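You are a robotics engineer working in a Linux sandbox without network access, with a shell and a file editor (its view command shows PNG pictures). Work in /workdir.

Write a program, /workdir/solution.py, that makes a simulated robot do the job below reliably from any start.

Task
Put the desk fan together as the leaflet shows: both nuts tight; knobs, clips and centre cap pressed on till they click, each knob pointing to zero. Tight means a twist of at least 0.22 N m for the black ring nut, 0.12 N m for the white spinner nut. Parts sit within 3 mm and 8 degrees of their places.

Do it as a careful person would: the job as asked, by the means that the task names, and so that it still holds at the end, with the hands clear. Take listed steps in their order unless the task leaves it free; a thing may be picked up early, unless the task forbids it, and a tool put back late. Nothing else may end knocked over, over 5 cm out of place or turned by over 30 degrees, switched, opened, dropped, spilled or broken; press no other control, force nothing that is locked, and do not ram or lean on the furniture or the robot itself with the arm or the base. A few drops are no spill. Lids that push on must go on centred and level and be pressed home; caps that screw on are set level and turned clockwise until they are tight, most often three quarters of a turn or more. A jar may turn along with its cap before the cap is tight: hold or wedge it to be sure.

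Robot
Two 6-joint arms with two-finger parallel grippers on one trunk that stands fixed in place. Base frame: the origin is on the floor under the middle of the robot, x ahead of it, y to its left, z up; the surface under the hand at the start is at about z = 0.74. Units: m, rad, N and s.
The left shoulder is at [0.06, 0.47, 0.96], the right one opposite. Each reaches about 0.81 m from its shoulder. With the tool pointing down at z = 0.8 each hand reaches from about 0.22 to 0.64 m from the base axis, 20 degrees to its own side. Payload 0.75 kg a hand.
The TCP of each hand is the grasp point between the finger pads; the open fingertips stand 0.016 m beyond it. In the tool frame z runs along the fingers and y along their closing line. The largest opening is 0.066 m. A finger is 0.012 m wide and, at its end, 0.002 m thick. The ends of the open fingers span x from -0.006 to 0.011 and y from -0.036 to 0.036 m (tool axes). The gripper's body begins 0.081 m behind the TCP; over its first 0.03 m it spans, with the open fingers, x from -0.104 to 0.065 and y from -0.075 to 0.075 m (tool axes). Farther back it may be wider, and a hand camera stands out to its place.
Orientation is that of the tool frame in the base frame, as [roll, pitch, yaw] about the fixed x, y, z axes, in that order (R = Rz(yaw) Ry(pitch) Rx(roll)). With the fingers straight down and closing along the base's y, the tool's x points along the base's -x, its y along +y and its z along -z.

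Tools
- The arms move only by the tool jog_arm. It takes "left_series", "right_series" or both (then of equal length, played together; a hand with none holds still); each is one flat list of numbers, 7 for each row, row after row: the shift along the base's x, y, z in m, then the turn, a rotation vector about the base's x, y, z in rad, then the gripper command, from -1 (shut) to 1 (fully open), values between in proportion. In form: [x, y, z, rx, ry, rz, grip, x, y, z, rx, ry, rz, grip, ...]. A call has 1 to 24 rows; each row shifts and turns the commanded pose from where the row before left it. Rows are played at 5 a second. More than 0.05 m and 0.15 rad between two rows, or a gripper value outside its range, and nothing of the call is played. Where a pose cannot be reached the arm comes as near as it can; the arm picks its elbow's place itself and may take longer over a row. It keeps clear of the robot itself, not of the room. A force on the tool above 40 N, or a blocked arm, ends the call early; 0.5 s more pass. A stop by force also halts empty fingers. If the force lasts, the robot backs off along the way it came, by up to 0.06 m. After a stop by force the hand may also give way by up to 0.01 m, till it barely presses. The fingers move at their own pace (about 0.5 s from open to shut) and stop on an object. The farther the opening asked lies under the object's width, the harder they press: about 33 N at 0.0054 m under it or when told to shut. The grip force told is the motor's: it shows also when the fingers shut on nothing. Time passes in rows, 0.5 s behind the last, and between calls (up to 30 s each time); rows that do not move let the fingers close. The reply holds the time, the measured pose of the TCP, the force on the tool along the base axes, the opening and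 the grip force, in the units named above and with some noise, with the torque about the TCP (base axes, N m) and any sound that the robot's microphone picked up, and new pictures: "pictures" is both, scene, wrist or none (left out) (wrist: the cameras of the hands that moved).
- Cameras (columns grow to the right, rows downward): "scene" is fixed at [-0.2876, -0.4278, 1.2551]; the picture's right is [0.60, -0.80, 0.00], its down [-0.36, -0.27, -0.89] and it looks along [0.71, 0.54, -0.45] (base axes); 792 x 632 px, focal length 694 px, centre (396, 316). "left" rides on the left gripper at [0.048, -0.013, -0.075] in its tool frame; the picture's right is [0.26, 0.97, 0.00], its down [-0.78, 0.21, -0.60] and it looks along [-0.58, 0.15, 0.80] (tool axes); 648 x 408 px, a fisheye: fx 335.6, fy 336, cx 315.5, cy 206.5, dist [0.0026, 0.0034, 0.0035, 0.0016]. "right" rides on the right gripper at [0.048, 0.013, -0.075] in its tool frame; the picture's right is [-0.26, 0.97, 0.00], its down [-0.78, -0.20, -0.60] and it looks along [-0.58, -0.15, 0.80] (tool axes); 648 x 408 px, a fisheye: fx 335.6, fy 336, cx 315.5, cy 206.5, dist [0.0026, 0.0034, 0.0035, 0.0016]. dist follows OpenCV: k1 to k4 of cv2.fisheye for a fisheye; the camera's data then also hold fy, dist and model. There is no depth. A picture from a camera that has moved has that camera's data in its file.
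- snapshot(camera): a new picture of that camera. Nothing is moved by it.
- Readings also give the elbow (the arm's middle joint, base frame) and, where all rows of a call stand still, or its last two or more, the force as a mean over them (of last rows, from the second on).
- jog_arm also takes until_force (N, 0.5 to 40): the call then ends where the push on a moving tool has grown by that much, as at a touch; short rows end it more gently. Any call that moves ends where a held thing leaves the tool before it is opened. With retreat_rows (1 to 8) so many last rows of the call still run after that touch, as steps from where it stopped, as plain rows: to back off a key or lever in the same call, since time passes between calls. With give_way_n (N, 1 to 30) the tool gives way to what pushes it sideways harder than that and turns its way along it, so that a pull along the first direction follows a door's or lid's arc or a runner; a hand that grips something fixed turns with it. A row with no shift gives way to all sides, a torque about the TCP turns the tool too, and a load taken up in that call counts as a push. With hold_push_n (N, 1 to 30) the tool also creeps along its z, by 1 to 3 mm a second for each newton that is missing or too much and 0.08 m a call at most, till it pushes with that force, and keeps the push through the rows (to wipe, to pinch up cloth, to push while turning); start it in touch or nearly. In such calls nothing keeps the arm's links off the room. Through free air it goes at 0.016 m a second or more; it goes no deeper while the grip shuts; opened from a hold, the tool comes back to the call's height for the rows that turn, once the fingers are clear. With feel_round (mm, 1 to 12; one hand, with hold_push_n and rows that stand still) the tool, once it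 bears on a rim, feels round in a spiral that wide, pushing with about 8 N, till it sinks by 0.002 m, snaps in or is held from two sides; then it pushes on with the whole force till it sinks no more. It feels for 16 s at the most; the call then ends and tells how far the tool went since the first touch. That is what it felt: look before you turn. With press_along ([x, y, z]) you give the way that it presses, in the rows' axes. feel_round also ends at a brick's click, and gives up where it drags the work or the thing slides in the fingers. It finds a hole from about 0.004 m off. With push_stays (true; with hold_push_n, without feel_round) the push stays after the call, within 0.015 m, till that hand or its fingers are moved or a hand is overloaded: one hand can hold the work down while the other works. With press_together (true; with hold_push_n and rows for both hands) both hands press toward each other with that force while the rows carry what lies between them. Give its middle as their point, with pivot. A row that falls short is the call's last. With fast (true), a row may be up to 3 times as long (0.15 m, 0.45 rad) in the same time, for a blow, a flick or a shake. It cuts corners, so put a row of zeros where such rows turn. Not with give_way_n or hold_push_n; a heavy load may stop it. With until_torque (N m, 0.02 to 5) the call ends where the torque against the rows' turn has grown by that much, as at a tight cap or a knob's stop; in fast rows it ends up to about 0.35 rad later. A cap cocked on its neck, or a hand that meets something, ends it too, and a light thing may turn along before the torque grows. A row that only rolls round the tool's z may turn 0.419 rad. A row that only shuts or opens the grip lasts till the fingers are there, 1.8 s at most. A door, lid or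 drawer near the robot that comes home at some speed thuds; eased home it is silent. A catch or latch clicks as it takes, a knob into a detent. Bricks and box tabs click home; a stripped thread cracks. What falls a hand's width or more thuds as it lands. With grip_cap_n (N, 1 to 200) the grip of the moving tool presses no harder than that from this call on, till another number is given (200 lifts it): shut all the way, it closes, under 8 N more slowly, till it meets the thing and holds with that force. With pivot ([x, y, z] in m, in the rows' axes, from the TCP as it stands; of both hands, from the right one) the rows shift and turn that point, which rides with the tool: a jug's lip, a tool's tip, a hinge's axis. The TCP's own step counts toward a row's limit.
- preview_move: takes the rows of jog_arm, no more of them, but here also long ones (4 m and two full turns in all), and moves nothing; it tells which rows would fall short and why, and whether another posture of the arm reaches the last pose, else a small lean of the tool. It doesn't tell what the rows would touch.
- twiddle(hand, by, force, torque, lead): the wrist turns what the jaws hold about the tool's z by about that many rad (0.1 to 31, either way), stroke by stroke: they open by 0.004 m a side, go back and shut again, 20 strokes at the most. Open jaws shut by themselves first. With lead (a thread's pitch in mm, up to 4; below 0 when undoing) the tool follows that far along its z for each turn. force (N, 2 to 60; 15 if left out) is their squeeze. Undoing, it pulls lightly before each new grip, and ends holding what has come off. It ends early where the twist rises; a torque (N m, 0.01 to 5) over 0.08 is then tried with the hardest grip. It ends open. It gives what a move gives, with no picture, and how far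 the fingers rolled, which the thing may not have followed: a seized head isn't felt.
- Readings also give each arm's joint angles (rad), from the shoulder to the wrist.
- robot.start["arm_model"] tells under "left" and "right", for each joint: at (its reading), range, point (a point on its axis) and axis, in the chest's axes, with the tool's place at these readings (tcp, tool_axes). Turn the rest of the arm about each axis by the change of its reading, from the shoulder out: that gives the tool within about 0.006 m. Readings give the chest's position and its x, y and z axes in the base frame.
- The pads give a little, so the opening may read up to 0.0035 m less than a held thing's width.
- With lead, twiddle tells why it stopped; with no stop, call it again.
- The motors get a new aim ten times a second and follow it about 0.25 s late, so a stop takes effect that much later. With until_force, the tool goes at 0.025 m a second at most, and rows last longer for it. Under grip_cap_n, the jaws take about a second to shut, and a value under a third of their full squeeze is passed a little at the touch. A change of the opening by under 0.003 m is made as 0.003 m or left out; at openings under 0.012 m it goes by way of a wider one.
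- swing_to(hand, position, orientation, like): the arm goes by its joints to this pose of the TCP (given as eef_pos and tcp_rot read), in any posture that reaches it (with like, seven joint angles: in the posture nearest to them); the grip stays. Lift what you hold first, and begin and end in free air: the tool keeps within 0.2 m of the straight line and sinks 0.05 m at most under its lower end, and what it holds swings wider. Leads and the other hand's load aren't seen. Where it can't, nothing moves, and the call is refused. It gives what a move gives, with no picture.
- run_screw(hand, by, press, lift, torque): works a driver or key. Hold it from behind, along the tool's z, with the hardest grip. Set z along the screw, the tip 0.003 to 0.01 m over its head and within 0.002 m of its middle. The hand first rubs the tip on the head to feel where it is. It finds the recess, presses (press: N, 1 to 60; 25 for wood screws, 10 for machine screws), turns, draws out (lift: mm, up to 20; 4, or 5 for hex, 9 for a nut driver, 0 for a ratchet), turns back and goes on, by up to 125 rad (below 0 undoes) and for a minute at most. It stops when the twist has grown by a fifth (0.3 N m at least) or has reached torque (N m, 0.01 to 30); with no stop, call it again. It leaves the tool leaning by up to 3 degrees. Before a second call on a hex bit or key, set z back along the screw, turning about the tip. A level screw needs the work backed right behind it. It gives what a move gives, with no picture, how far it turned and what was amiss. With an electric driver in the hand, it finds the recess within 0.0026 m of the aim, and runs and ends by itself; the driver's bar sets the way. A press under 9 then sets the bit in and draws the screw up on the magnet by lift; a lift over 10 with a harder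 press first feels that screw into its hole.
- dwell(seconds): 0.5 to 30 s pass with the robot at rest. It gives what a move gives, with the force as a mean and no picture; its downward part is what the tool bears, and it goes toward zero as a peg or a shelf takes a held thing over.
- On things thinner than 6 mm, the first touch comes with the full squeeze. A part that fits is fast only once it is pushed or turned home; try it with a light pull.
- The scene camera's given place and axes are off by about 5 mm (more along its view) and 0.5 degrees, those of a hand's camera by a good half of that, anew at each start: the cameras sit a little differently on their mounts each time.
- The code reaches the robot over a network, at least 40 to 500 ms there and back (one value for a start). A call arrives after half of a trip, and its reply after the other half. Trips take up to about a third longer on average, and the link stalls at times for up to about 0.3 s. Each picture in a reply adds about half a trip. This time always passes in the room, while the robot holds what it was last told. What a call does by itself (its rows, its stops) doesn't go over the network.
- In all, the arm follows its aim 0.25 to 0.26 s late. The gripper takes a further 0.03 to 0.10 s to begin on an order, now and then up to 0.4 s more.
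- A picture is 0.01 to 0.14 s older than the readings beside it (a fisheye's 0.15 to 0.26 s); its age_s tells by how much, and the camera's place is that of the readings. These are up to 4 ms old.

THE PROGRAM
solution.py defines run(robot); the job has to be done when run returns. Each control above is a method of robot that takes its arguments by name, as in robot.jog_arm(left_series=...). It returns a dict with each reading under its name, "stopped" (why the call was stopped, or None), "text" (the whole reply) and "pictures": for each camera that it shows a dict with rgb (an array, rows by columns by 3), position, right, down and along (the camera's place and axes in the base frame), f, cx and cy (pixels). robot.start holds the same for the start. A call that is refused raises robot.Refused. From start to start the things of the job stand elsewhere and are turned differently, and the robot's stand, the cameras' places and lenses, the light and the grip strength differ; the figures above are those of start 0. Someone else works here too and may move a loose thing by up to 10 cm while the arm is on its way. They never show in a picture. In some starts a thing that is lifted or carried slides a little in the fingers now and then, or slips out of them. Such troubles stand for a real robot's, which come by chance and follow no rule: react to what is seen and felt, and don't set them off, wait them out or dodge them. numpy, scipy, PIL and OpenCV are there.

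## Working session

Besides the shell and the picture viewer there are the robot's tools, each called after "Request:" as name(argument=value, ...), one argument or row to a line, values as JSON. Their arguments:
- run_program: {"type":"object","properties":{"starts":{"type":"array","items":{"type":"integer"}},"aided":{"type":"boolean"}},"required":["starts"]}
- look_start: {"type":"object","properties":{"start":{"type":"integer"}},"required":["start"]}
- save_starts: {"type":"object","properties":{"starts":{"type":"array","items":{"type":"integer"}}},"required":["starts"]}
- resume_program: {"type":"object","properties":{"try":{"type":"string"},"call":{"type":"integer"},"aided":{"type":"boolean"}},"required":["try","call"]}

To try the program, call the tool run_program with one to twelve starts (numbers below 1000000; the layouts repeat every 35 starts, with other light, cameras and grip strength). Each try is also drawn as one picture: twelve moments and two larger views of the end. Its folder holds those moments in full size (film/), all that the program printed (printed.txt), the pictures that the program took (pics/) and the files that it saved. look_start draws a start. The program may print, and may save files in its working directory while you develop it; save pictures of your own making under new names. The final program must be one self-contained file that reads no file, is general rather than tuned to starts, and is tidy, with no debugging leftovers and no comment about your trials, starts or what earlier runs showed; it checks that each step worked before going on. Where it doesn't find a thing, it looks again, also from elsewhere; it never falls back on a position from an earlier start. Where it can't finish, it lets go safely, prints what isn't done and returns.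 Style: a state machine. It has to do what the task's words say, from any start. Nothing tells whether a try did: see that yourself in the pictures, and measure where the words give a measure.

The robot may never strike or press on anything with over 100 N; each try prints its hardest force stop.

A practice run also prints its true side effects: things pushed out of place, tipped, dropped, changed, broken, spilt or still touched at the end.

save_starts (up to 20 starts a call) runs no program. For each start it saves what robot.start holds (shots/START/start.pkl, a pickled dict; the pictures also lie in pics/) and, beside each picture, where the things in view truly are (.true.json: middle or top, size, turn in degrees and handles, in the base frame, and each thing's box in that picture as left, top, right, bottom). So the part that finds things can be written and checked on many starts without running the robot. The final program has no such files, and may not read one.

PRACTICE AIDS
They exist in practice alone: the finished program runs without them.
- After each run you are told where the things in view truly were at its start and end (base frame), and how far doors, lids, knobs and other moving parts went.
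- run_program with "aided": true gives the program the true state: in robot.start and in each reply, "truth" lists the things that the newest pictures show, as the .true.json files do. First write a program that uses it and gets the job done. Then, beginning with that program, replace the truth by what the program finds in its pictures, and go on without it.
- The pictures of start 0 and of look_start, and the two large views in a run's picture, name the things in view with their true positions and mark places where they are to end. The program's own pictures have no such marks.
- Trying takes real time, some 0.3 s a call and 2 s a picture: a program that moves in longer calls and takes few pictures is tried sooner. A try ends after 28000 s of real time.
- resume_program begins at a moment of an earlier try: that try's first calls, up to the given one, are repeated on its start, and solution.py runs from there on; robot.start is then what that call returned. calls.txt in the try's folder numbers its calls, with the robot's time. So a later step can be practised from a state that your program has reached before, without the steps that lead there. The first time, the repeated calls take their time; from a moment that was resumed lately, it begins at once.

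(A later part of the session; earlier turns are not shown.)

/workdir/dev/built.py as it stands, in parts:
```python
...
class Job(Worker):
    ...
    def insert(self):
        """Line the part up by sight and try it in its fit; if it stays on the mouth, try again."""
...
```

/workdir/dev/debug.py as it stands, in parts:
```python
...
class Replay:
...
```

```bash
cd /workdir && for s in 101 102 103 105 106 107; do echo "--- $s"; awk '/PLAN ring nut.*MOUNT/{p=1} /PLAN spacer/{if(p)exit} p' runs/039_start$s/log.txt | grep -E "aimed|probed|seated|stroke|twist|on fan" | sed -e 's/F=\[[^]]*\]//' -e 's/sup.*TRUE/TRUE/' -e 's/  */ /g' | awk '/twist/{printf "%s@%s ",$3,$4; next} {print}' | cut -c1-150; done
```

```text
--- 101
[325] aimed [ 0.6 0. 3.8 -0.5 -0.2 -0.1] gap=38.9 TRUE-seat [ 1.4 -0.2 17.5] yaw 0 tilt 2
[326] probed 3.6 gap=38.9 TRUE-seat [ 1.4 -0.2 11.5] yaw 0 tilt 2
[329] seated -0.6 gap=38.9 TRUE-seat [0.3 0.2 5.5] yaw 0 tilt 0
[332] first stroke 95.0 gap=39.6 TRUE-seat [-0.7 0.2 4.5] yaw 0 tilt 0
[335] on fan TRUE-seat [-0.7 0.2 4.5] yaw 0 tilt 0
[339] stroke 1 97.9 2.49 gap=38.4 
[342] on fan TRUE-seat [-0.7 0.2 3.5] yaw 0 tilt 0
[346] stroke 2 97.5 2.49 gap=38.9 
[349] on fan TRUE-seat [-0.7 0.2 3.5] yaw 0 tilt 0
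[359] stroke 3 96.7 2.49 gap=39.4 
[362] on fan TRUE-seat [-0.6 -0.2 2.5] yaw 0 tilt 0
[367] stroke 4 95.9 2.49 gap=38.4 
[370] on fan TRUE-seat [-0.6 -0.2 1.5] yaw 0 tilt 0
[380] stroke 5 95.3 2.49 gap=39.1 
[383] on fan TRUE-seat [-0.6 -0.2 0.5] yaw 0 tilt 0
[393] stroke 6 94.8 0.0 gap=39.4 
-0.018@0.003 0.102@0.041 0.056@0.076 0.09@0.122 0.114@0.162 0.097@0.202 0.048@0.249 0.096@0.291 0.275@0.302 0.42@0.317 [407] on fan TRUE-seat [ 0.4 -0
--- 102
[432] aimed [ 0.3 -0.2 2.9 5.2 1.3 -0. ] gap=37.8 TRUE-seat [ 0.1 0.3 16.5] yaw 0 tilt 3
[433] probed 3.6 gap=37.8 TRUE-seat [ 1.1 -1.7 11.5] yaw 0 tilt 3
[441] aimed [ 0.2 -0.1 3.6 -0.4 -1.6 -4.5] gap=37.8 TRUE-seat [ 0.1 0.3 16.5] yaw 0 tilt 2
[442] probed 1.9 gap=37.8 TRUE-seat [0.1 0.3 9.5] yaw 0 tilt 2
[444] seated 0.3 gap=37.8 TRUE-seat [0.1 0.3 5.5] yaw 0 tilt 0
[447] first stroke 96.4 gap=38.7 TRUE-seat [ 0.1 -0.5 4.5] yaw 0 tilt 0
[450] on fan TRUE-seat [ 0.1 -0.5 4.5] yaw 0 tilt 0
[457] stroke 1 97.9 2.49 gap=39.4 
[460] on fan TRUE-seat [ 0.1 -0.5 3.5] yaw 0 tilt 0
[466] stroke 2 97.4 2.49 gap=39.4 
[469] on fan TRUE-seat [0. 0.2 3.5] yaw 0 tilt 0
[475] stroke 3 96.8 2.5 gap=38.4 
[478] on fan TRUE-seat [0. 0.2 2.5] yaw 0 tilt 0
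[484] stroke 4 96.1 2.49 gap=39.4 
[487] on fan TRUE-seat [0. 0.2 1.5] yaw 0 tilt 0
[495] stroke 5 95.4 2.49 gap=39.4 
[498] on fan TRUE-seat [0. 0.2 0.5] yaw 0 tilt 0
[503] stroke 6 94.7 2.49 gap=38.4 
[506] on fan TRUE-seat [ 0. -0.2 0.5] yaw 0 tilt 0
[511] stroke 7 94.3 -0.36 gap=39.1 
-0.075@-0.37 0.133@-0.349 0.125@-0.32 0.205@-0.286 0.24@-0.264 0.226@-0.248 0.266@-0.226 0.26@-0.214 0.305@-0.195 0.293@-0.186 0.294@-0.179 0.354@-0.1
--- 103
[360] aimed [-0.1 0.1 1.8 5.9 1.8 4.6] gap=37.9 TRUE-seat [-0.1 0.1 15.5] yaw 0 tilt 2
[361] probed -0.8 gap=37.9 TRUE-seat [-0.1 0.1 6.5] yaw 0 tilt 2
[363] seated 0.0 gap=37.9 TRUE-seat [-0.1 0.1 5.5] yaw 0 tilt 0
[366] first stroke 96.7 gap=38.2 TRUE-seat [-0.1 0.1 4.5] yaw 0 tilt 0
[369] on fan TRUE-seat [-0.1 0.1 4.5] yaw 0 tilt 0
[376] stroke 1 97.9 2.5 gap=39.1 
[379] on fan TRUE-seat [-0.1 0.1 3.5] yaw 0 tilt 0
[389] stroke 2 97.4 2.5 gap=39.4 
[392] on fan TRUE-seat [ 0.9 -0.9 3.5] yaw 0 tilt 0
[398] stroke 3 96.6 2.49 gap=38.4 
[401] on fan TRUE-seat [-0.1 0.1 2.5] yaw 0 tilt 0
[411] stroke 4 95.9 2.49 gap=39.3 
[414] on fan TRUE-seat [-0.1 0.1 1.5] yaw 0 tilt 0
[423] stroke 5 95.0 2.49 gap=38.4 
[426] on fan TRUE-seat [ 0.9 -0.9 0.5] yaw 0 tilt 0
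[430] stroke 6 94.4 2.5 gap=39.3 
[433] on fan TRUE-seat [0.9 0.1 0.5] yaw 0 tilt 0
[438] stroke 7 94.2 0.13 gap=39.1 
-0.045@0.131 0.289@0.133 0.331@0.147 [445] on fan TRUE-seat [-0.1 0.1 -0.5] yaw 0 tilt 0
--- 105
[382] aimed [-0.3 -0.3 3. -1.9 1.6 0.7] gap=38.7 TRUE-seat [ 0. -0.2 16.5] yaw 0 tilt 3
[383] probed -0.7 gap=38.7 TRUE-seat [-1. -0.2 6.5] yaw 0 tilt 3
[384] seated 0.9 gap=38.7 TRUE-seat [-1. -0.2 6.5] yaw 0 tilt 3
[387] first stroke 96.5 gap=39.5 TRUE-seat [ 0. -0.2 4.5] yaw 0 tilt 0
[390] on fan TRUE-seat [ 0. -0.2 4.5] yaw 0 tilt 0
[394] stroke 1 98.0 2.49 gap=38.5 
[397] on fan TRUE-seat [ 0. -0.2 3.5] yaw 0 tilt 0
[407] stroke 2 97.4 2.5 gap=39.5 
[410] on fan TRUE-seat [0. 0.8 3.5] yaw 0 tilt 0
[415] stroke 3 96.8 2.49 gap=39.3 
[418] on fan TRUE-seat [ 0. -0.2 2.5] yaw 0 tilt 0
[428] stroke 4 96.0 2.49 gap=38.2 
[431] on fan TRUE-seat [ 0. -0.2 1.5] yaw 0 tilt 0
[441] stroke 5 95.2 1.18 gap=39.3 
0.033@1.173 0.096@1.206 0.27@1.226 0.32@1.234 0.068@1.273 0.215@1.302 0.254@1.32 0.213@1.343 0.073@1.379 0.322@1.396 0.133@1.431 0.162@1.46 0.167@1.48
[481] stroke 6 94.6 2.49 gap=39.3 
[484] on fan TRUE-seat [ 0. -0.2 0.5] yaw 0 tilt 0
[488] stroke 7 94.5 -1.71 gap=38.2 
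-0.017@-1.716 0.044@-1.68 0.045@-1.633 0.02@-1.586 0.038@-1.535 0.046@-1.487 0.115@-1.442 0.191@-1.42 0.309@-1.406 0.232@-1.384 0.234@-1.368 0.217@-1.
[528] stroke 8 94.4 -0.67 gap=38.5 
-0.112@-0.671 0.168@-0.658 0.187@-0.626 0.204@-0.606 0.242@-0.576 0.228@-0.556 0.207@-0.538 0.228@-0.509 0.222@-0.494 0.232@-0.468 0.239@-0.451 0.281@
--- 106
[260] aimed [ -0.3 0.1 3.2 -12.8 13.6 -1.1] gap=38.9 TRUE-seat [ 0.2 -0.1 17.5] yaw 0 tilt 4
[261] probed -1.8 gap=38.9 TRUE-seat [ 0.2 -0.1 6.5] yaw 0 tilt 3
[262] seated 0.1 gap=38.9 TRUE-seat [ 0.2 -0.1 6.5] yaw 0 tilt 3
[265] first stroke 95.0 gap=39.4 TRUE-seat [ 0.2 -0.1 4.5] yaw 0 tilt 0
[268] on fan TRUE-seat [ 0.2 -0.1 4.5] yaw 0 tilt 0
[274] stroke 1 97.9 2.49 gap=38.3 
[277] on fan TRUE-seat [ 0.2 -0.1 3.5] yaw 0 tilt 0
[284] stroke 2 97.4 -0.94 gap=39.4 
0.006@-0.941 0.175@-0.916 0.333@-0.909 [291] on fan TRUE-seat [ 0.2 -0.1 3.5] yaw 0 tilt 0
[294] on fan TRUE-seat [ 0.2 -0.1 3.5] yaw 0 tilt 0
[304] stroke 3 96.8 2.5 gap=38.3 
[307] on fan TRUE-seat [ 0.2 -0.1 2.5] yaw 0 tilt 0
[313] stroke 4 96.5 0.52 gap=39.4 
-0.075@0.518 0.081@0.551 0.102@0.597 0.126@0.631 0.1@0.665 0.112@0.711 0.122@0.744 0.174@0.77 0.337@0.789 [326] on fan TRUE-seat [ 0.2 -0.1 2.5] yaw 0
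--- 107
[349] aimed [ 0.1 0.4 2.8 4.6 2.4 -7.3] gap=37.7 TRUE-seat [ 0. 0.8 16.5] yaw 0 tilt 3
[350] probed 0.1 gap=37.7 TRUE-seat [0. 0.8 8.5] yaw 0 tilt 3
[352] seated -1.0 gap=37.7 TRUE-seat [0. 0.8 5.5] yaw 0 tilt 0
[355] first stroke 95.1 gap=38.3 TRUE-seat [ 0. -0.2 4.5] yaw 0 tilt 0
[358] on fan TRUE-seat [ 0. -0.2 4.5] yaw 0 tilt 0
[363] stroke 1 97.7 2.49 gap=39.4 
[366] on fan TRUE-seat [ 0. -0.2 3.5] yaw 0 tilt 0
[374] stroke 2 97.1 2.49 gap=38.3 
[377] on fan TRUE-seat [ 0. -0.2 3.5] yaw 0 tilt 0
[383] stroke 3 96.3 2.49 gap=39.1 
[386] on fan TRUE-seat [ 0. -0.2 2.5] yaw 0 tilt 0
[396] stroke 4 95.6 -2.32 gap=39.4 
-0.062@-2.343 0.013@-2.318 0.068@-2.27 0.068@-2.224 0.073@-2.18 0.066@-2.139 0.085@-2.094 0.087@-2.051 0.094@-2.009 0.028@-1.966 0.038@-1.919 0.088@-1
```

```bash
cd /workdir && python - <<'EOF'
import sys; sys.path.insert(0,'dev')
import debug,json
r=debug.Replay('runs/039_start104',0,10**9)
for n in (0,505):
    for t in r.R[n][3]['truth']:
        if any(k in t['name'] for k in ('ring','spinner','stand')): print(n,json.dumps(t)[:600])
print(r.R[491][3]['text'][:1500])
EOF
```

```text
0 {"name": "desk fan stand", "centre": [0.469, 0.156, 0.82], "size": [0.124, 0.144, 0.144], "yaw": -80.0, "tilt": 0, "foot_top_z": [0.748, 0.892]}
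0 {"name": "black ring nut", "centre": [0.594, 0.452, 0.753], "size": [0.04, 0.04, 0.011], "yaw": -86.0, "tilt": 0, "foot_top_z": [0.748, 0.759]}
0 {"name": "white spinner nut", "centre": [0.339, 0.468, 0.755], "size": [0.024, 0.024, 0.015], "yaw": 62.0, "tilt": 0, "foot_top_z": [0.748, 0.763]}
505 {"name": "desk fan stand", "centre": [0.341, -0.007, 0.82], "size": [0.124, 0.144, 0.144], "yaw": -82.0, "tilt": 0, "foot_top_z": [0.748, 0.892]}
505 {"name": "black ring nut", "centre": [0.363, -0.004, 0.849], "size": [0.04, 0.04, 0.011], "yaw": -99.0, "tilt": 0, "foot_top_z": [0.843, 0.854]}
505 {"name": "white spinner nut", "centre": [0.339, 0.467, 0.755], "size": [0.024, 0.024, 0.015], "yaw": 62.0, "tilt": 0, "foot_top_z": [0.748, 0.763]}
time_s: 1028.9
left_eef_pos: [0.3695, 0.0086, 0.8582]
left_tcp_rot: [3.116, 0.082, -1.637]
left_contact_force: [2.6, -3.8, 4.0]
left_torque: [-0.06, -0.1, -0.03]
left_finger_gap: 0.0386
left_gripper_force: 5.2
left_joint angles: [0.99, 0.916, 0.0, 0.78, -0.028, 1.525, 2.498]
left_elbow: [0.211, 0.241, 1.0947]
right_eef_pos: [0.2716, -0.414, 1.0215]
right_tcp_rot: [3.116, -0.017, 3.086]
right_contact_force: [0.0, -0.1, -0.2]
right_torque: [-0.01, -0.03, 0.02]
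right_finger_gap: 0.0359
right_gripper_force: 0.0
right_joint angles: [0.23, -0.452, 0.0, 2.14, 0.031, 1.464, 0.283]
right_elbow: [-0.015, -0.4879, 1.256]
left joints allow a turn about the tool's z of: [5.411, -0.524]
chest position: [-0.0002, 0.0002, 0.96]
chest axes: [[1.0, 0.0, 0.0001], [0.0, 1.0, -0.0001], [-0.0001, 0.0001, 1.0]]
stopped in row 2 (left hand): the torque grew by the amount asked; the commanded pose is now the measured one
```

```bash
cd /workdir && cat > dev/t_nut.py <<'EOF'
import sys; sys.path.insert(0,'/workdir/dev')
from debug import *
run,a,b,name=sys.argv[1],int(sys.argv[2]),int(sys.argv[3]),sys.argv[4]
r=Replay(run,0,10**9)
np.set_printoptions(precision=2,suppress=True,linewidth=250)
for n in range(a,b+1):
    _,c,kw,d=r.R[n]
    if 'left_eef_pos' not in d: continue
    h='left' if 'left_series' in kw else 'right'
    R=Rotation.from_euler('xyz',d[h+'_tcp_rot']).as_matrix(); T={t['name']:t for t in d['truth']}
    t=[v for k,v in T.items() if name in k]; t=t[0] if t else None; s=T.get('desk fan stand'); g=T.get('small white guard')
    print(n,f"q6 {d[h+'_joint angles'][6]:.2f} p",np.round(np.array(d[h+'_eef_pos'])*1e3,1).tolist(),'tq',(R.T@d[h+'_torque']),'F',np.round(R.T@d[h+'_contact_force']),f"gap {d[h+'_finger_gap']*1e3:.1f}",t and (t['centre'],t['yaw'],t['tilt']),s and s['yaw'],g and (g['yaw'],g['tilt']),'STOP' if d['stopped'] else '')
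EOF
python dev/t_nut.py runs/039_start104 488 504 ring; python dev/t_nut.py runs/039_start105 440 462 ring
```

```text
488 q6 2.59 p [369.7, 6.9, 862.2] tq [-0.    0.   -0.01] F [-3.  2. -1.] gap 51.7 ([0.363, -0.003, 0.849], -69.0, 0) -82.0 (-170.0, 0) 
489 q6 2.59 p [369.2, 8.1, 858.4] tq [ 0.08 -0.11 -0.02] F [-1.  1. -1.] gap 38.9 ([0.363, -0.003, 0.849], -69.0, 0) -82.0 (-171.0, 0) 
490 q6 2.59 p [369.3, 8.0, 858.3] tq [ 0.31  0.27 -0.01] F [-10.   6.  -3.] gap 38.9 ([0.363, -0.003, 0.849], -69.0, 0) -82.0 (-171.0, 0) 
491 q6 2.50 p [369.5, 8.6, 858.2] tq [0.11 0.05 0.02] F [ 3. -3. -4.] gap 38.6 ([0.363, -0.003, 0.849], -78.0, 0) -82.0 (-171.0, 0) STOP
492 q6 2.50 p [369.5, 8.5, 858.3] tq [0.3  0.23 0.04] F [-8.  5.  3.] gap 37.7 ([0.363, -0.003, 0.849], -78.0, 0) -82.0 (-171.0, 0) 
493 q6 2.51 p [369.3, 8.7, 858.5] tq [-0.15 -0.06  0.04] F [  1.  -2. -16.] gap 37.7 ([0.363, -0.003, 0.849], -77.0, 0) -82.0 (-171.0, 0) 
494 q6 2.47 p [369.5, 8.6, 858.5] tq [ 0.11  0.22 -0.04] F [ -9.   7. -11.] gap 37.7 ([0.363, -0.003, 0.849], -80.0, 0) -82.0 (-172.0, 0) 
495 q6 2.42 p [369.6, 8.6, 858.5] tq [-0.14  0.07 -0.07] F [  2.  -2. -16.] gap 37.7 ([0.363, -0.003, 0.849], -82.0, 0) -82.0 (-173.0, 0) 
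496 q6 2.38 p [369.7, 8.5, 858.5] tq [-0.07  0.11 -0.09] F [ -4.   4. -14.] gap 37.7 ([0.363, -0.003, 0.849], -85.0, 0) -82.0 (-173.0, 0) 
497 q6 2.34 p [369.8, 8.6, 858.5] tq [-0.25 -0.01 -0.03] F [  3.  -3. -18.] gap 37.7 ([0.363, -0.004, 0.849], -87.0, 0) -82.0 (-173.0, 0) 
498 q6 2.29 p [370.2, 8.5, 858.4] tq [ 0.17  0.14 -0.07] F [ -8.  10. -12.] gap 37.7 ([0.363, -0.004, 0.849], -90.0, 0) -82.0 (-173.0, 0) 
499 q6 2.24 p [370.3, 8.5, 858.4] tq [ 0.11  0.07 -0.05] F [ -4.   4. -13.] gap 37.7 ([0.363, -0.004, 0.849], -93.0, 0) -82.0 (-173.0, 0) 
500 q6 2.20 p [370.5, 8.4, 858.4] tq [ 0.19  0.1  -0.06] F [ -7.   8. -10.] gap 37.7 ([0.363, -0.004, 0.849], -95.0, 0) -82.0 (-173.0, 0) 
501 q6 2.15 p [370.6, 8.4, 858.4] tq [ 0.28  0.14 -0.11] F [ -7.  10. -11.] gap 37.7 ([0.363, -0.004, 0.849], -98.0, 0) -82.0 (-173.0, 0) 
502 q6 2.13 p [370.9, 8.3, 858.1] tq [ 0.87  0.25 -0.33] F [ -8.  13. -11.] gap 37.7 ([0.363, -0.004, 0.849], -99.0, 0) -82.0 (-173.0, 0) 
503 q6 2.13 p [370.8, 8.1, 858.0] tq [0.49 0.23 0.08] F [-5.  5. -1.] gap 37.7 ([0.363, -0.004, 0.849], -99.0, 0) -82.0 (-173.0, 0) 
504 q6 2.14 p [371.0, 7.6, 859.7] tq [0.09 0.   0.01] F [-6. 11.  1.] gap 49.9 ([0.363, -0.004, 0.849], -99.0, 0) -82.0 (-172.0, 0) 
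440 q6 2.59 p [347.1, 3.7, 861.8] tq [0.14 0.22 0.03] F [-8.  4. -3.] gap 39.3 ([0.349, 0.0, 0.848], -68.0, 0) -92.0 (-90.0, 0) 
441 q6 -1.18 p [346.2, 1.6, 859.4] tq [0.19 0.1  0.06] F [ 1. -1.  1.] gap 39.3 ([0.349, 0.001, 0.848], 75.0, 0) -92.0 (-92.0, 0) STOP
442 q6 -1.18 p [346.2, 1.5, 859.4] tq [-0.02  0.04 -0.01] F [ 1. -3.  3.] gap 38.5 ([0.349, 0.001, 0.848], 75.0, 0) -92.0 (-92.0, 0) 
443 q6 -1.18 p [346.4, 1.4, 859.2] tq [-0.09 -0.01 -0.03] F [  2.  -6. -13.] gap 38.5 ([0.349, 0.001, 0.848], 75.0, 0) -92.0 (-92.0, 0) 
444 q6 -1.21 p [346.4, 1.4, 859.1] tq [-0.45 -0.07 -0.1 ] F [  4. -11. -12.] gap 38.5 ([0.349, 0.001, 0.848], 73.0, 0) -92.0 (-92.0, 0) 
445 q6 -1.23 p [346.5, 1.3, 859.1] tq [-0.52  0.28 -0.27] F [ -1.  -4. -14.] gap 38.5 ([0.349, 0.0, 0.848], 72.0, 0) -92.0 (-93.0, 0) 
446 q6 -1.23 p [346.5, 1.3, 859.1] tq [-0.51  0.32 -0.32] F [  0.  -5. -13.] gap 38.5 ([0.349, 0.0, 0.848], 71.0, 0) -92.0 (-94.0, 0) 
447 q6 -1.28 p [346.4, 1.3, 859.1] tq [-0.3  -0.02 -0.07] F [  2.  -9. -13.] gap 38.5 ([0.349, 0.0, 0.848], 69.0, 0) -92.0 (-94.0, 0) 
448 q6 -1.30 p [346.4, 1.4, 859.2] tq [ 0.16  0.15 -0.21] F [ -0.  -4. -13.] gap 38.5 ([0.349, 0.0, 0.848], 68.0, 0) -92.0 (-94.0, 0) 
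449 q6 -1.32 p [346.5, 1.3, 859.1] tq [-0.78 -0.01 -0.25] F [  1. -12. -13.] gap 38.5 ([0.349, 0.0, 0.848], 66.0, 0) -92.0 (-94.0, 0) 
450 q6 -1.34 p [346.4, 1.4, 859.2] tq [ 0.02  0.08 -0.21] F [  1.  -8. -13.] gap 38.5 ([0.349, 0.0, 0.848], 65.0, 0) -92.0 (-94.0, 0) 
451 q6 -1.38 p [346.4, 1.4, 859.1] tq [-0.23  0.01 -0.07] F [  1. -10. -13.] gap 38.5 ([0.349, 0.0, 0.848], 63.0, 0) -92.0 (-94.0, 0) 
452 q6 -1.40 p [346.5, 1.3, 859.1] tq [ 0.43 -0.02 -0.32] F [ -3.   5. -17.] gap 38.5 ([0.349, 0.0, 0.848], 62.0, 0) -92.0 (-94.0, 0) 
453 q6 -1.43 p [346.4, 1.4, 859.1] tq [-0.38  0.   -0.13] F [  1.  -9. -13.] gap 38.5 ([0.349, 0.0, 0.848], 60.0, 0) -92.0 (-94.0, 0) 
454 q6 -1.46 p [346.4, 1.3, 859.1] tq [-0.39 -0.   -0.16] F [  0.  -7. -12.] gap 38.5 ([0.349, 0.0, 0.848], 58.0, 0) -92.0 (-94.0, 0) 
455 q6 -1.49 p [346.4, 1.3, 859.1] tq [-0.6   0.08 -0.17] F [  0.  -8. -14.] gap 38.5 ([0.349, 0.0, 0.848], 57.0, 0) -92.0 (-94.0, 0) 
456 q6 -1.52 p [346.4, 1.5, 859.2] tq [-0.09  0.09 -0.18] F [ -1.  -8. -12.] gap 38.5 ([0.349, 0.0, 0.848], 55.0, 0) -92.0 (-94.0, 0) 
457 q6 -1.56 p [346.3, 1.5, 859.2] tq [ 0.14 -0.04 -0.13] F [ -2.  -7. -14.] gap 38.5 ([0.349, 0.0, 0.848], 53.0, 0) -92.0 (-94.0, 0) 
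458 q6 -1.60 p [346.4, 1.4, 859.1] tq [-0.17  0.05 -0.06] F [ -1. -10. -12.] gap 38.5 ([0.349, 0.0, 0.848], 50.0, 0) -92.0 (-94.0, 0) 
459 q6 -1.63 p [346.5, 1.3, 859.0] tq [-0.3  -0.   -0.16] F [ -3.  -1. -16.] gap 38.5 ([0.349, 0.0, 0.848], 48.0, 0) -92.0 (-94.0, 0) 
460 q6 -1.65 p [346.6, 1.3, 859.1] tq [-0.33  0.3  -0.26] F [ -1.  -5. -14.] gap 38.5 ([0.349, 0.0, 0.848], 47.0, 0) -92.0 (-94.0, 0) 
461 q6 -1.69 p [346.6, 1.3, 859.0] tq [-0.29  0.2  -0.1 ] F [ -1.   2. -16.] gap 38.5 ([0.349, 0.0, 0.848], 45.0, 0) -92.0 (-94.0, 0) 
462 q6 -1.73 p [346.5, 1.4, 859.1] tq [-0.37  0.06 -0.07] F [ -3. -11. -12.] gap 38.5 ([0.349, 0.0, 0.848], 43.0, 0) -92.0 (-94.0, 0) 
```

View /workdir/runs/039_start104/ov/0484.jpg

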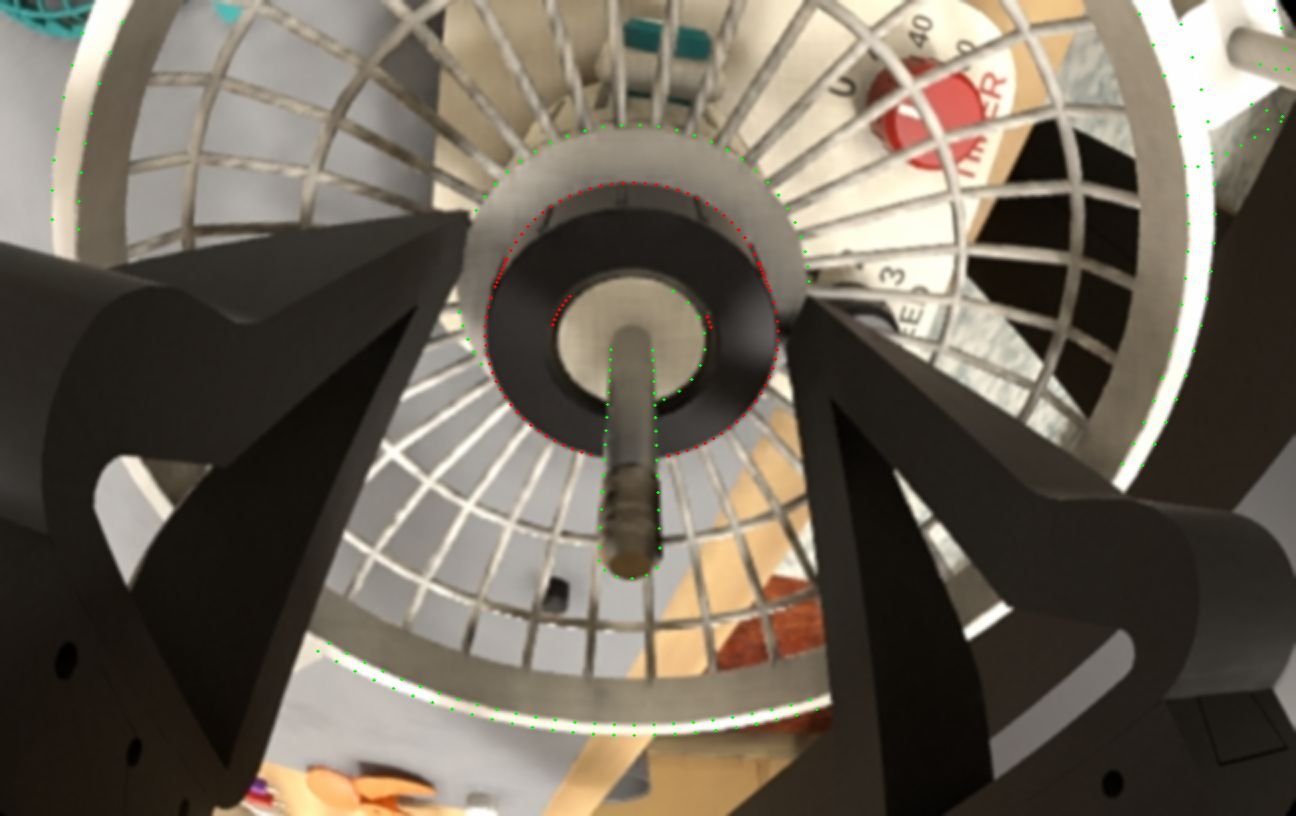

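```bash
cd /workdir && for s in 102 103; do echo "--- $s"; awk '/PLAN spinner nut.*MOUNT/{p=1} /step .approach/{if(p)exit} p' runs/039_start$s/log.txt | sed -e 's/  */ /g' | cut -c1-150 | tail -32; done
```

```text
--- 102
[661] twist 0.021 0.209 F=[-4.1 5.3 -0.7] gap=0.0 
[662] twist 0.028 0.244 F=[-1.5 2.2 1. ] gap=0.0 
[663] twist 0.001 0.281 F=[-1.3 1.7 1.3] gap=0.0 
[664] twist 0.017 0.312 F=[-1. 0.5 1.6] gap=0.0 
[665] twist 0.001 0.349 F=[-0.5 1.3 1.2] gap=0.0 
[666] twist -0.009 0.387 F=[-1. 1.5 0.9] gap=0.0 
[667] twist -0.011 0.424 F=[ 3.3 -5.8 2.1] gap=0.0 
[668] twist 0.03 0.465 F=[ 2.2 -3.3 2. ] gap=0.0 
[669] twist 0.081 0.496 F=[-2. 3.2 0.2] gap=0.0 
[670] twist -0.018 0.52 F=[-1.7 3. -0.9] gap=0.0 
[671] twist 0.026 0.564 F=[ 2.5 -4.4 2. ] gap=0.0 
[672] twist 0.006 0.597 F=[ 2.2 -3.7 1.5] gap=0.0 
[673] twist -0.003 0.631 F=[-0.3 -0.5 0.8] gap=0.0 
[674] twist 0.02 0.666 F=[ 0.3 0.6 -0.4] gap=0.0 
[675] twist -0.049 0.707 F=[-4.9 7.3 -1.3] gap=0.0 
[676] twist 0.028 0.748 F=[-2.5 7.1 -1.3] gap=0.0 
[677] twist -0.002 0.782 F=[ 0.3 0.1 -0.1] gap=0.0 
[678] twist 0.031 0.814 F=[-3.9 7. -1.4] gap=0.0 
[679] twist 0.017 0.846 F=[0.1 0.4 0.3] gap=0.0 
[683] fan sup 0.17/170 d [-1. -1. -1.8 -0.2 0. -0.7] 
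[683] on fan sup 0.00/0 d [-0.1 -0.1 7.1 -0. -0. 0. ] TRUE-seat [0.1 0.8 5.2] yaw 0 tilt 0
Setback in step 'screw': the fingers have missed the spinner nut
[691] == recover t=1607 cpu=223
[693] == inspect t=1610 cpu=223
[694] fan sup 0.19/178 d [ 1.4 -0. -0.1 0.3 0. -1. ] 
[694] on fan sup 0.34/61 d [-0.3 -0. 0.6 1.8 -1. 0. ] TRUE-seat [0.1 0.5 5.2] yaw 0 tilt 0
Setback in step 'inspect': the spinner nut is not in its place
[694] == recover t=1611 cpu=223
[697] == choose t=1616 cpu=224
 PLAN spinner nut left at [366.7 21.6] lean -0 cost 0.3 MOUNT [0. 0.]
[697] == approach t=1616 cpu=224
[699] loose sup 0.00/0 d [ -0.2 -0.3 -137.1 -0.6 3.3 -90.4] at [366.7 21.6 748. ] yaw 0 tilt 0 TRUE [404. 9. 895.] yaw -74.0 tilt 0
--- 103
[596] twist 0.075 2.421 F=[ 4.3 -2.5 6.8] gap=0.0 
[597] twist 0.105 2.449 F=[ 8.7 -10.2 9.7] gap=0.0 
[598] twist 0.112 2.472 F=[ 1.8 -2.5 5.4] gap=0.0 
[599] twist 0.106 2.49 F=[ 8.4 -7.8 8.4] gap=0.0 
[600] twist 0.066 2.513 F=[ 9.7 -8. 7.4] gap=0.0 
[601] twist 0.118 2.54 F=[ 9.4 -7.6 7.5] gap=0.0 
[602] twist 0.111 2.563 F=[ 2.4 -1.7 4. ] gap=0.0 
[603] twist 0.095 2.582 F=[ 1.4 -1.2 4.4] gap=0.0 
[604] twist 0.149 2.605 F=[ 0.9 -1. 2.7] gap=0.0 
[605] twist 0.104 2.619 F=[ 2.6 -0.9 4. ] gap=0.0 
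[606] twist 0.13 2.642 F=[ 0.4 -0.1 3.1] gap=0.0 
[607] twist 0.155 2.658 F=[ 2.6 -1.7 3.9] gap=0.0 
[608] twist 0.165 2.674 F=[ 9. -7.8 7. ] gap=0.0 
[609] twist 0.107 2.69 F=[ 11.2 -12.6 9.7] gap=0.0 
[610] twist 0.057 2.716 F=[ 10.5 -10.6 8.8] gap=0.0 
[611] twist 0.148 2.739 F=[ 12.3 -13.3 9.5] gap=0.0 
[612] twist 0.116 2.749 F=[ 1.5 -1. 3.2] gap=0.0 
[613] twist 0.126 2.778 F=[-0.8 1.7 2.3] gap=0.0 
[614] twist 0.117 2.795 F=[ 12.3 -12.3 7.9] gap=0.0 
[618] fan sup 0.18/187 d [ 0.3 -0.4 -0.1 -0.2 0. 1. ] 
[618] on fan sup 0.17/50 d [ 0.2 0.2 1.3 -0. 0. 0. ] TRUE-seat [-0.5 0. 0.2] yaw 0 tilt 0
Setback in step 'screw': the fingers have missed the spinner nut
[625] == recover t=1337 cpu=163
[627] == inspect t=1340 cpu=163
[628] fan sup 0.14/204 d [-0.1 -0.2 0.4 0. 0. 0.4] 
[628] on fan sup 0.21/49 d [ 0.1 0.2 10. -0.2 0. 0. ] TRUE-seat [-0.5 0. 0.2] yaw 0 tilt 0
Setback in step 'inspect': the spinner nut is not in its place
[628] == recover t=1341 cpu=163
[631] == choose t=1345 cpu=163
 PLAN spinner nut left at [409. 52.5] lean -0 cost 0.2 MOUNT [0. 0.]
[631] == approach t=1345 cpu=163
[633] loose sup 0.00/0 d [ 0. 0. -144.3 -0.1 -0.5 -116.5] at [409. 52.5 748. ] yaw 0 tilt 0 TRUE [383. 15. 890.] yaw -122.0 tilt 0
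```

```bash
cd /workdir && for s in 104 105 106 107; do echo "--- $s"; awk '/PLAN propeller.*MOUNT/{p=1} p' runs/039_start$s/log.txt | sed -e 's/  */ /g' | cut -c1-170 | head -17; done
```

```text
--- 104
 PLAN propeller left at [433.5 493.6] lean 10 cost 0.2 MOUNT [0. 0.]
[528] == approach t=1086 cpu=120
[530] loose sup 0.86/253 d [-0.4 -0.5 1. 0. -0.1 -0.3] at [433. 493.1 747.3] yaw 13 tilt 0 TRUE [424. 500. 758.] yaw 13.0 tilt 0
[531] loose sup 0.72/198 d [-0.4 -0.4 0.2 0.1 -0.2 -0.1] at [432.6 492.7 747.5] yaw 13 tilt 0 TRUE [424. 500. 758.] yaw 13.0 tilt 0
[531] == take t=1096 cpu=121
[534] shut [ 6. 1. 30.3] F=[-0.1 1.3 8.4] gap=29.2 
[535] held sup 0.69/174 d [0.3 2. 1.1 7. 0.5 2.6] 
[535] == offer t=1104 cpu=121
[537] held sup 0.56/175 d [-0.2 0.2 0.2 0.3 -0.1 0.2] 
[537] fan sup 0.24/432 d [ 0.8 -0.5 -0.2 0.1 -0.3 -0.1] part-seat [-2.3 0.6 41. 0.2 0.3 0.4] TRUE-seat [-3.2 -0.3 41. ] yaw -1 tilt 0
Setback in step 'offer': the fan does not show where it should stand
[537] == recover t=1110 cpu=123
[540] held sup 0.59/174 d [-0. -0.1 -0.1 0.2 -0. -0.1] 
[540] == offer t=1116 cpu=123
[541] held sup 0.58/174 d [ 0. 0.1 0.1 0.1 0.2 -0.1] 
[541] fan sup 0.28/432 d [ 0.4 -1. -0.3 -0.1 0.1 0. ] part-seat [ 0.2 1. 39.3 0.2 0.3 0.2] TRUE-seat [-0.2 -0.3 40. ] yaw -1 tilt 1
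Setback in step 'offer': the fan does not show where it should stand
--- 105
 PLAN propeller left at [302.3 217.1] lean -0 cost 0.0 MOUNT [0. 0.]
[573] == approach t=1290 cpu=249
[574] loose sup 0.84/237 d [ -0.2 -1. 1.3 -0.2 -0.4 -120. ] at [302.1 216. 747.4] yaw 107 tilt 0 TRUE [308. 215. 758.] yaw -14.0 tilt 0
[575] loose sup 0.79/212 d [-0.4 0.6 0.2 0. -0.3 -0.1] at [301.7 216.5 747.6] yaw -133 tilt 0 TRUE [308. 215. 758.] yaw -14.0 tilt 0
[575] == take t=1297 cpu=250
[584] shut [ 3.2 0.7 30.9] F=[-5.3 1.3 14. ] gap=28.5 
[585] held sup 0.61/182 d [ 1.4 1. -0.4 4.9 -0.4 1.6] 
[585] == offer t=1311 cpu=250
[586] held sup 0.69/182 d [-0.2 0.2 0.3 0.6 -0.1 0.2] 
[586] fan sup 0.27/365 d [ 0.5 0.3 0.3 -0.3 0.1 0.1] part-seat [ 0.9 2.3 37.4 1.2 -0.1 0.3] TRUE-seat [-0.2 1.2 38. ] yaw 2 tilt 1
Setback in step 'offer': the fan does not show where it should stand
[586] == recover t=1316 cpu=252
[589] held sup 0.68/182 d [-0. -0. -0.1 0.1 0. 0. ] 
[589] == offer t=1322 cpu=252
[590] held sup 0.68/182 d [-0. 0. -0. 0. 0. -0.1] 
[590] fan sup 0.29/411 d [ 0.9 0.3 0.2 -0.2 -0.2 -0.5] part-seat [ 1.7 1. 43.2 0.3 -0. 0.9] TRUE-seat [ 0.8 0.2 44. ] yaw 2 tilt 0
Setback in step 'offer': the fan does not show where it should stand
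--- 106
 PLAN propeller left at [292.6 307.9] lean 10 cost 0.3 MOUNT [0. 0.]
[345] == approach t=784 cpu=103
[346] loose sup 0.90/245 d [ 0.3 2.7 0.8 0.1 0.5 119.7] at [292.8 310.5 747.4] yaw -138 tilt 0 TRUE [302. 303. 758.] yaw -20.0 tilt 0
[347] loose sup 0.83/209 d [ -0.9 -0.2 1.2 0.1 0.4 120. ] at [291.9 310.3 748.6] yaw -138 tilt 0 TRUE [302. 303. 758.] yaw -20.0 tilt 0
[347] == take t=793 cpu=103
[350] shut [ 5.6 0.4 29.9] F=[-1. 0.8 10.7] gap=29.6 
[351] held sup 0.74/193 d [-2. 1.4 0.8 0.1 6.4 2.5] 
[351] == offer t=800 cpu=103
[353] held sup 0.74/190 d [-0.4 0.2 0.2 0.7 0.3 -0.3] 
[353] fan sup 0.29/455 d [ 0. -0. 0.8 -0.4 0.5 -0.1] part-seat [-2.1 -0.4 38.6 1.1 -0.1 -0.5] TRUE-seat [-3.5 1.7 39. ] yaw -2 tilt 1
Setback in step 'offer': the fan does not show where it should stand
[353] == recover t=807 cpu=105
[356] held sup 0.75/190 d [-0.1 0.2 0. 0.4 0.3 -0. ] 
[356] == offer t=813 cpu=105
[357] held sup 0.71/190 d [ 0.1 -0.1 -0.1 0. 0. 0. ] 
[357] fan sup 0.27/465 d [ 0.2 -0.1 0.8 -0.3 0.4 -0.2] part-seat [-1.7 0.2 40.7 0.4 -0.3 0.4] TRUE-seat [-3.6 2.8 41. ] yaw -1 tilt 1
Setback in step 'offer': the fan does not show where it should stand
--- 107
 PLAN propeller left at [623.6 245.9] lean 20 cost 0.6 MOUNT [0. 0.]
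[434] == approach t=983 cpu=169
[436] loose sup 0.83/249 d [-1.8 -0.4 1.8 0.2 0.1 -0.4] at [621.8 243.6 744.2] yaw 107 tilt 11 TRUE [620. 250. 756.] yaw 106.0 tilt 11
[437] loose sup 0.77/213 d [-1. -0.1 1. 0.3 0.2 0.1] at [620.8 243.5 745.2] yaw 107 tilt 11 TRUE [620. 250. 756.] yaw 106.0 tilt 11
[437] == take t=994 cpu=171
[453] shut [ 7. -2.7 29.5] F=[ 2.1 -1.8 8.5] gap=28.4 
[454] held sup 0.69/179 d [0.1 1.3 1.7 8.3 7.9 2.5] 
[454] == offer t=1017 cpu=171
[455] held sup 0.78/179 d [-0. -0.2 0.1 -0.1 -0.3 0.1] 
[455] fan sup 0.60/12 d [-99.2 56. -0. -0. -0. 27.2] part-seat [ 97.1 -53.3 40.7 0.1 -0.2 -27.3] TRUE-seat [-3.2 2.2 40. ] yaw -1 tilt 1
[455] == insert t=1022 cpu=173
[459] held sup 0.74/180 d [-0.1 0.1 -0.1 -0. 0.5 -0.1] 
[459] fan sup 0.13/423 d [-0.5 0.1 -0.9 0.1 0.1 0.2] part-seat [ 1.2 -0.7 38.2 -0.3 0.4 -0.2] TRUE-seat [-99.8 55.1 36. ] yaw 26 tilt 0
[460] aimed [ 0.2 -0.3 3.2 -2.8 5.2 -0.3] F=[-0.2 -1.1 3.3] gap=28.4 TRUE-seat [-100.8 56.1 32. ] yaw 26 tilt 0
[461] probed 1.1 F=[-0.2 -0.8 4.3] gap=28.4 TRUE-seat [-101.8 56.1 24. ] yaw 26 tilt 0
[462] held sup 0.74/181 d [-0. -0. 0. 0.1 0.1 -0.1] 
[462] fan sup 0.15/442 d [ 2.1 1. -1.2 -0.1 -0.2 -0.4] part-seat [-2.2 -1.7 26.3 -0.1 0.6 0.3] TRUE-seat [-101.8 56.1 24. ] yaw 26 tilt 0
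```

```bash
cd /workdir && python - <<'EOF'
import cv2,numpy as np
fs=['runs/039_start104/ov/0537.jpg','runs/039_start105/ov/0586.jpg','runs/039_start102/ov/0683.jpg','runs/039_start103/ov/0618.jpg']
I=[cv2.resize(cv2.imread(f),None,fx=.75,fy=.75,interpolation=cv2.INTER_AREA) for f in fs]
cv2.imwrite('view/c.jpg',np.vstack([np.hstack(I[:2]),np.hstack(I[2:])]))
EOF
for s in 102 103 100; do echo "--- $s"; awk '/PLAN spinner nut.*MOUNT/{p=1} /Setback|PLAN teal/{if(p)exit} p' runs/039_start$s/log.txt | grep -v -E "twist|== " | sed -e 's/  */ /g' | cut -c1-150 | tail -n +6| head -40; done
```

```text
--- 102
[619] held sup 0.85/36 d [-0. -0.1 0.3 -0. -0. -0. ] 
[619] fan sup 0.86/166 d [-0.3 2.9 0.1 0.1 -0.3 -0.1] part-seat [ 1.4 -2.5 18.7 0.2 0. 0.4] TRUE-seat [ 1. -2.8 18.2] yaw 0 tilt 0
[621] held sup 0.83/36 d [ 0. -0. 0.1 -0. -0. 0. ] 
[621] fan sup 0.87/167 d [ 0. -0. -0. 0. -0. -0.] part-seat [ 0.7 -0.1 14.1 -0.2 0.1 0.3] TRUE-seat [ 1. -0.8 14.2] yaw 0 tilt 1
[625] aimed [-0.1 0.3 4.5 1.5 -9.4 4.9] F=[-2. 1.6 -3.9] gap=22.6 TRUE-seat [ 0. 0.2 14.2] yaw 0 tilt 0
[626] probed 1.7 F=[ 2.4 -2.4 8.3] gap=22.6 TRUE-seat [0. 0.2 7.2] yaw 0 tilt 0
[627] held sup 0.80/36 d [-0. 0.2 0. 0.1 -0.1 0. ] 
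[627] fan sup 0.85/160 d [ 0.1 -0.9 0.4 -0.3 -0. 0.2] part-seat [ 0.2 -0.1 7.4 0.3 -0.7 0.1] TRUE-seat [0. 0.2 7.2] yaw 0 tilt 0
[627] seated 0.4 F=[ 2.4 -2.4 8.3] gap=22.6 TRUE-seat [0. 0.2 7.2] yaw 0 tilt 0
[630] first stroke 140.2 F=[-2.8 3.1 5.9] gap=22.9 TRUE-seat [ 0. -0.2 6.2] yaw 0 tilt 0
[631] pulled 1.4 F=[ -4.1 6.1 -12.4] gap=22.9 TRUE-seat [-1. 0.4 6.2] yaw 0 tilt 1
[635] fan sup 0.45/174 d [ 1.4 2.1 1.6 0.9 -0.4 0.7] 
[635] on fan sup 0.24/68 d [-0.2 -0. 6.1 -0. -0. -0. ] TRUE-seat [0. 0.4 6.2] yaw 0 tilt 0
[640] stroke 1 140.6 2.49 F=[0.3 4.7 1.3] gap=20.8 
[643] fan sup 0.24/177 d [ 0. 0.1 0.1 -0.2 0.1 0.7] 
[643] on fan sup 0.24/52 d [-0.2 0.1 7.1 -0. 0. -0. ] TRUE-seat [ 0.6 -0.1 5.2] yaw 0 tilt 0
[653] !! stopped in row 7 (left hand): the held thing left the tool; the commanded pose is now the measured one
[653] stroke 2 141.6 0.01 F=[ 1.5 -2. -0.1] gap=4.7 
[683] fan sup 0.17/170 d [-1. -1. -1.8 -0.2 0. -0.7] 
[683] on fan sup 0.00/0 d [-0.1 -0.1 7.1 -0. -0. 0. ] TRUE-seat [0.1 0.8 5.2] yaw 0 tilt 0
--- 103
[518] held sup 0.81/38 d [ 0.4 -0.5 2. -0. -0.1 0. ] 
[518] fan sup 0.85/205 d [-2.3 -0.1 -0.2 -0.3 0.4 0.2] part-seat [-0.1 -1.2 23.4 0.1 -0.5 -0.2] TRUE-seat [-0.1 -1.9 23.2] yaw 0 tilt 1
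[521] held sup 0.80/38 d [ 0.1 -0.2 0.4 0.1 -0.2 -0. ] 
[521] fan sup 0.86/197 d [-0.4 0.4 -0.2 0.1 0.3 -0. ] part-seat [ 1. -0.3 16.9 0.1 -0.4 0.1] TRUE-seat [ 1.9 -0.9 17.2] yaw 0 tilt 1
[522] aimed [ 0.3 -0.5 4.3 -1. -4.4 1.2] F=[ 1.7 -1.3 2.5] gap=22.9 TRUE-seat [ 0.9 0.1 13.2] yaw 0 tilt 1
[523] probed 1.7 F=[ 3.6 -2.6 10.6] gap=23.1 TRUE-seat [-0.1 0.1 7.2] yaw 0 tilt 0
[524] held sup 0.84/39 d [ 0. 0.4 0.1 0.2 -0.3 0. ] 
[524] fan sup 0.84/182 d [ 0.1 -0.5 0.1 -0.2 -0.1 -0. ] part-seat [-0.1 0. 7.6 0.3 -0.4 0. ] TRUE-seat [-0.1 0.1 7.2] yaw 0 tilt 0
[524] seated 0.6 F=[ 3.6 -2.6 10.6] gap=23.1 TRUE-seat [-0.1 0.1 7.2] yaw 0 tilt 0
[527] first stroke 140.1 F=[ 6.8 -8.2 8.8] gap=23.6 TRUE-seat [-0.1 0.1 6.2] yaw 0 tilt 0
[528] pulled 1.8 F=[ -1.4 0.4 -11.5] gap=23.6 TRUE-seat [-1.3 0.7 7.2] yaw 0 tilt 1
[532] fan sup 0.82/195 d [1.2 1.8 0.1 0.1 0.1 1.1] 
[532] on fan sup 0.75/68 d [-0.2 0.2 6.6 0. -0. 0. ] TRUE-seat [0.7 0.7 6.2] yaw 0 tilt 0
[540] stroke 1 141.1 2.5 F=[ 0.3 -0.5 1.1] gap=23.2 
[543] fan sup 0.81/207 d [ 0.1 0. -0.2 0.1 -0.1 0.1] 
[543] on fan sup 0.83/68 d [-0.1 0.1 5.8 0. -0. 0. ] TRUE-seat [-0.3 0.7 5.2] yaw 0 tilt 0
[549] stroke 2 140.3 2.49 F=[-5. 5.4 -0.4] gap=23.6 
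[552] fan sup 0.78/207 d [-0.1 -0.1 -0. -0.1 0.1 0. ] 
[552] on fan sup 0.84/68 d [-0.2 0.1 4.7 -0. -0. 0. ] TRUE-seat [0.7 0.7 4.2] yaw 0 tilt 0
[557] stroke 3 139.2 2.49 F=[-5.1 6.2 1.4] gap=23.6 
[560] fan sup 0.79/208 d [ 0.1 0. 0.1 -0. -0. -0.1] 
[560] on fan sup 0.83/68 d [-0.2 0.1 3.9 0. -0. 0. ] TRUE-seat [-0.3 0.7 3.2] yaw 0 tilt 0
[564] stroke 4 138.4 2.49 F=[-5.7 6.8 -0.3] gap=23.2 
[567] fan sup 0.80/207 d [0. 0.6 0.1 0. 0.1 0.4] 
[567] on fan sup 0.75/68 d [-0.3 -0. 2.9 0. -0. 0. ] TRUE-seat [-0.3 -0.7 2.2] yaw 0 tilt 0
[572] stroke 5 137.4 2.49 F=[ 0.3 -0.3 -0.4] gap=23.2 
[575] fan sup 0.81/202 d [ 2. 2.2 0. 0.2 -0.5 0.8] 
[575] on fan sup 0.79/68 d [ 0.2 0.1 2. 0. -0. 0. ] TRUE-seat [-0.4 -0.1 1.2] yaw 0 tilt 0
[581] stroke 6 136.5 2.5 F=[-3.4 4.3 -0.3] gap=23.7 
[584] fan sup 0.80/204 d [-0.2 0.2 -0. -0. 0.1 0.1] 
[584] on fan sup 0.81/68 d [ 0.2 0.1 1. 0. 0. -0. ] TRUE-seat [-0.4 -0.1 0.2] yaw 0 tilt 0
[588] !! stopped in row 13 (left hand): the torque grew by the amount asked; the commanded pose is now the measured one
[588] stroke 7 135.5 2.26 F=[-5. 5.5 -4.5] gap=16.3 
[618] fan sup 0.18/187 d [ 0.3 -0.4 -0.1 -0.2 0. 1. ] 
[618] on fan sup 0.17/50 d [ 0.2 0.2 1.3 -0. 0. 0. ] TRUE-seat [-0.5 0. 0.2] yaw 0 tilt 0
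--- 100
[387] held sup 0.85/39 d [ 0.2 -0.4 1.3 -0. -0.1 -0. ] 
[387] fan sup 0.87/170 d [-0.8 1.7 0.1 -0.1 0. 0. ] part-seat [-1.6 -2. 19.7 0.3 -0.2 -0.1] TRUE-seat [-1.9 -2.1 19.2] yaw 0 tilt 0
[390] held sup 0.88/39 d [ 0. -0.1 0.1 0. -0.1 -0. ] 
[390] fan sup 0.88/170 d [-0.5 0.4 0.2 0.1 0.1 -0. ] part-seat [ 0.6 -0.3 13.8 0.1 0.2 -0. ] TRUE-seat [ 1.1 -0.1 14.2] yaw 0 tilt 0
[397] aimed [ 0.4 0.4 0.5 8.3 6.6 -0.3] F=[-0.6 2.6 -0.8] gap=23.1 TRUE-seat [ 0.1 0.9 10.2] yaw 0 tilt 0
[398] probed 1.3 F=[-2.8 5.3 5. ] gap=23.1 TRUE-seat [ 0.1 -0.1 7.2] yaw 0 tilt 0
[399] held sup 0.85/39 d [ 0. -0.1 -0.2 0.1 -0.1 -0. ] 
[399] fan sup 0.86/165 d [ 0.3 -0.3 -0.2 0.1 -0.1 0.2] part-seat [ 0.2 0. 7.3 0.2 0.2 -0.2] TRUE-seat [ 0.1 -0.1 7.2] yaw 0 tilt 0
[399] seated 0.3 F=[-2.8 5.3 5. ] gap=23.1 TRUE-seat [ 0.1 -0.1 7.2] yaw 0 tilt 0
[402] first stroke 139.6 F=[-5.6 9. 2.3] gap=23.4 TRUE-seat [ 0.1 -0.1 6.2] yaw 0 tilt 0
[403] pulled 0.1 F=[ 3.8 -5.7 -8.1] gap=23.4 TRUE-seat [ 0.1 -0.1 6.2] yaw 0 tilt 0
[407] fan sup 0.84/185 d [0.4 0.7 0.2 0. 0.1 0.2] 
[407] on fan sup 0.87/68 d [-0. -0. 6.4 0. -0. -0. ] TRUE-seat [ 0.1 -0.1 6.2] yaw 0 tilt 0
[417] stroke 1 140.9 2.49 F=[-5.6 9.6 0.5] gap=23.4 
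[420] fan sup 0.83/187 d [ 0.2 -0.5 -0.1 -0. -0.1 -0.2] 
[420] on fan sup 0.86/68 d [ 0.2 -0.1 5.8 0. 0. 0. ] TRUE-seat [ 0.1 -0.1 5.2] yaw 0 tilt 0
[427] stroke 2 140.3 2.5 F=[-4.1 4.5 3.9] gap=23.4 
[430] fan sup 0.84/184 d [-0.4 0.1 -0.1 -0.1 0.2 0. ] 
[430] on fan sup 0.84/68 d [ 0. -0.1 4.6 0. -0. -0. ] TRUE-seat [ 0.1 -0.1 4.2] yaw 0 tilt 0
[440] stroke 3 139.1 2.49 F=[ 1.6 -1.2 -0.3] gap=22.7 
[443] fan sup 0.82/184 d [ 0.2 0.2 0.2 -0. 0. 0.3] 
[443] on fan sup 0.74/68 d [ 0. -0.2 3.8 0. 0. -0. ] TRUE-seat [0.1 0.5 3.2] yaw 0 tilt 0
[452] stroke 4 138.3 2.49 F=[ 3.4 -5.5 1.1] gap=23.4 
[455] fan sup 0.81/180 d [ 0.3 0.9 -0.3 0.2 -0.1 0.2] 
[455] on fan sup 0.73/68 d [ 0.2 -0.1 2.6 -0. 0. 0. ] TRUE-seat [ 0.1 -0.5 2.2] yaw 0 tilt 0
[465] stroke 5 137.1 2.49 F=[-5.4 9.4 -1.5] gap=23.1 
[468] fan sup 0.84/169 d [ 1.2 2.3 0.2 -0.1 0. 1.4] 
[468] on fan sup 0.75/68 d [ 0.1 -0.1 1.8 0. -0. -0. ] TRUE-seat [0. 0.2 1.2] yaw 0 tilt 0
[478] stroke 6 136.3 2.49 F=[ 0.5 -1.2 4.2] gap=23.4 
[481] fan sup 0.82/182 d [-0. -0.3 0. -0. 0.1 -0. ] 
[481] on fan sup 0.81/68 d [ 0.1 -0.2 0.8 0. -0. -0. ] TRUE-seat [0. 0.2 0.2] yaw 0 tilt 0
[490] !! stopped in row 10 (left hand): the torque grew by the amount asked; the commanded pose is now the measured one
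[490] stroke 7 135.3 0.81 F=[-1.8 2.8 -0.6] gap=23.4 
[514] fan sup 0.84/188 d [ 0.4 -1.6 -0. 0.1 0.1 -0.2] 
[514] on fan sup 0.75/46 d [ 0.1 0.4 0.4 -0.1 0.1 -0. ] TRUE-seat [0. 0.2 0.2] yaw 0 tilt 0
```

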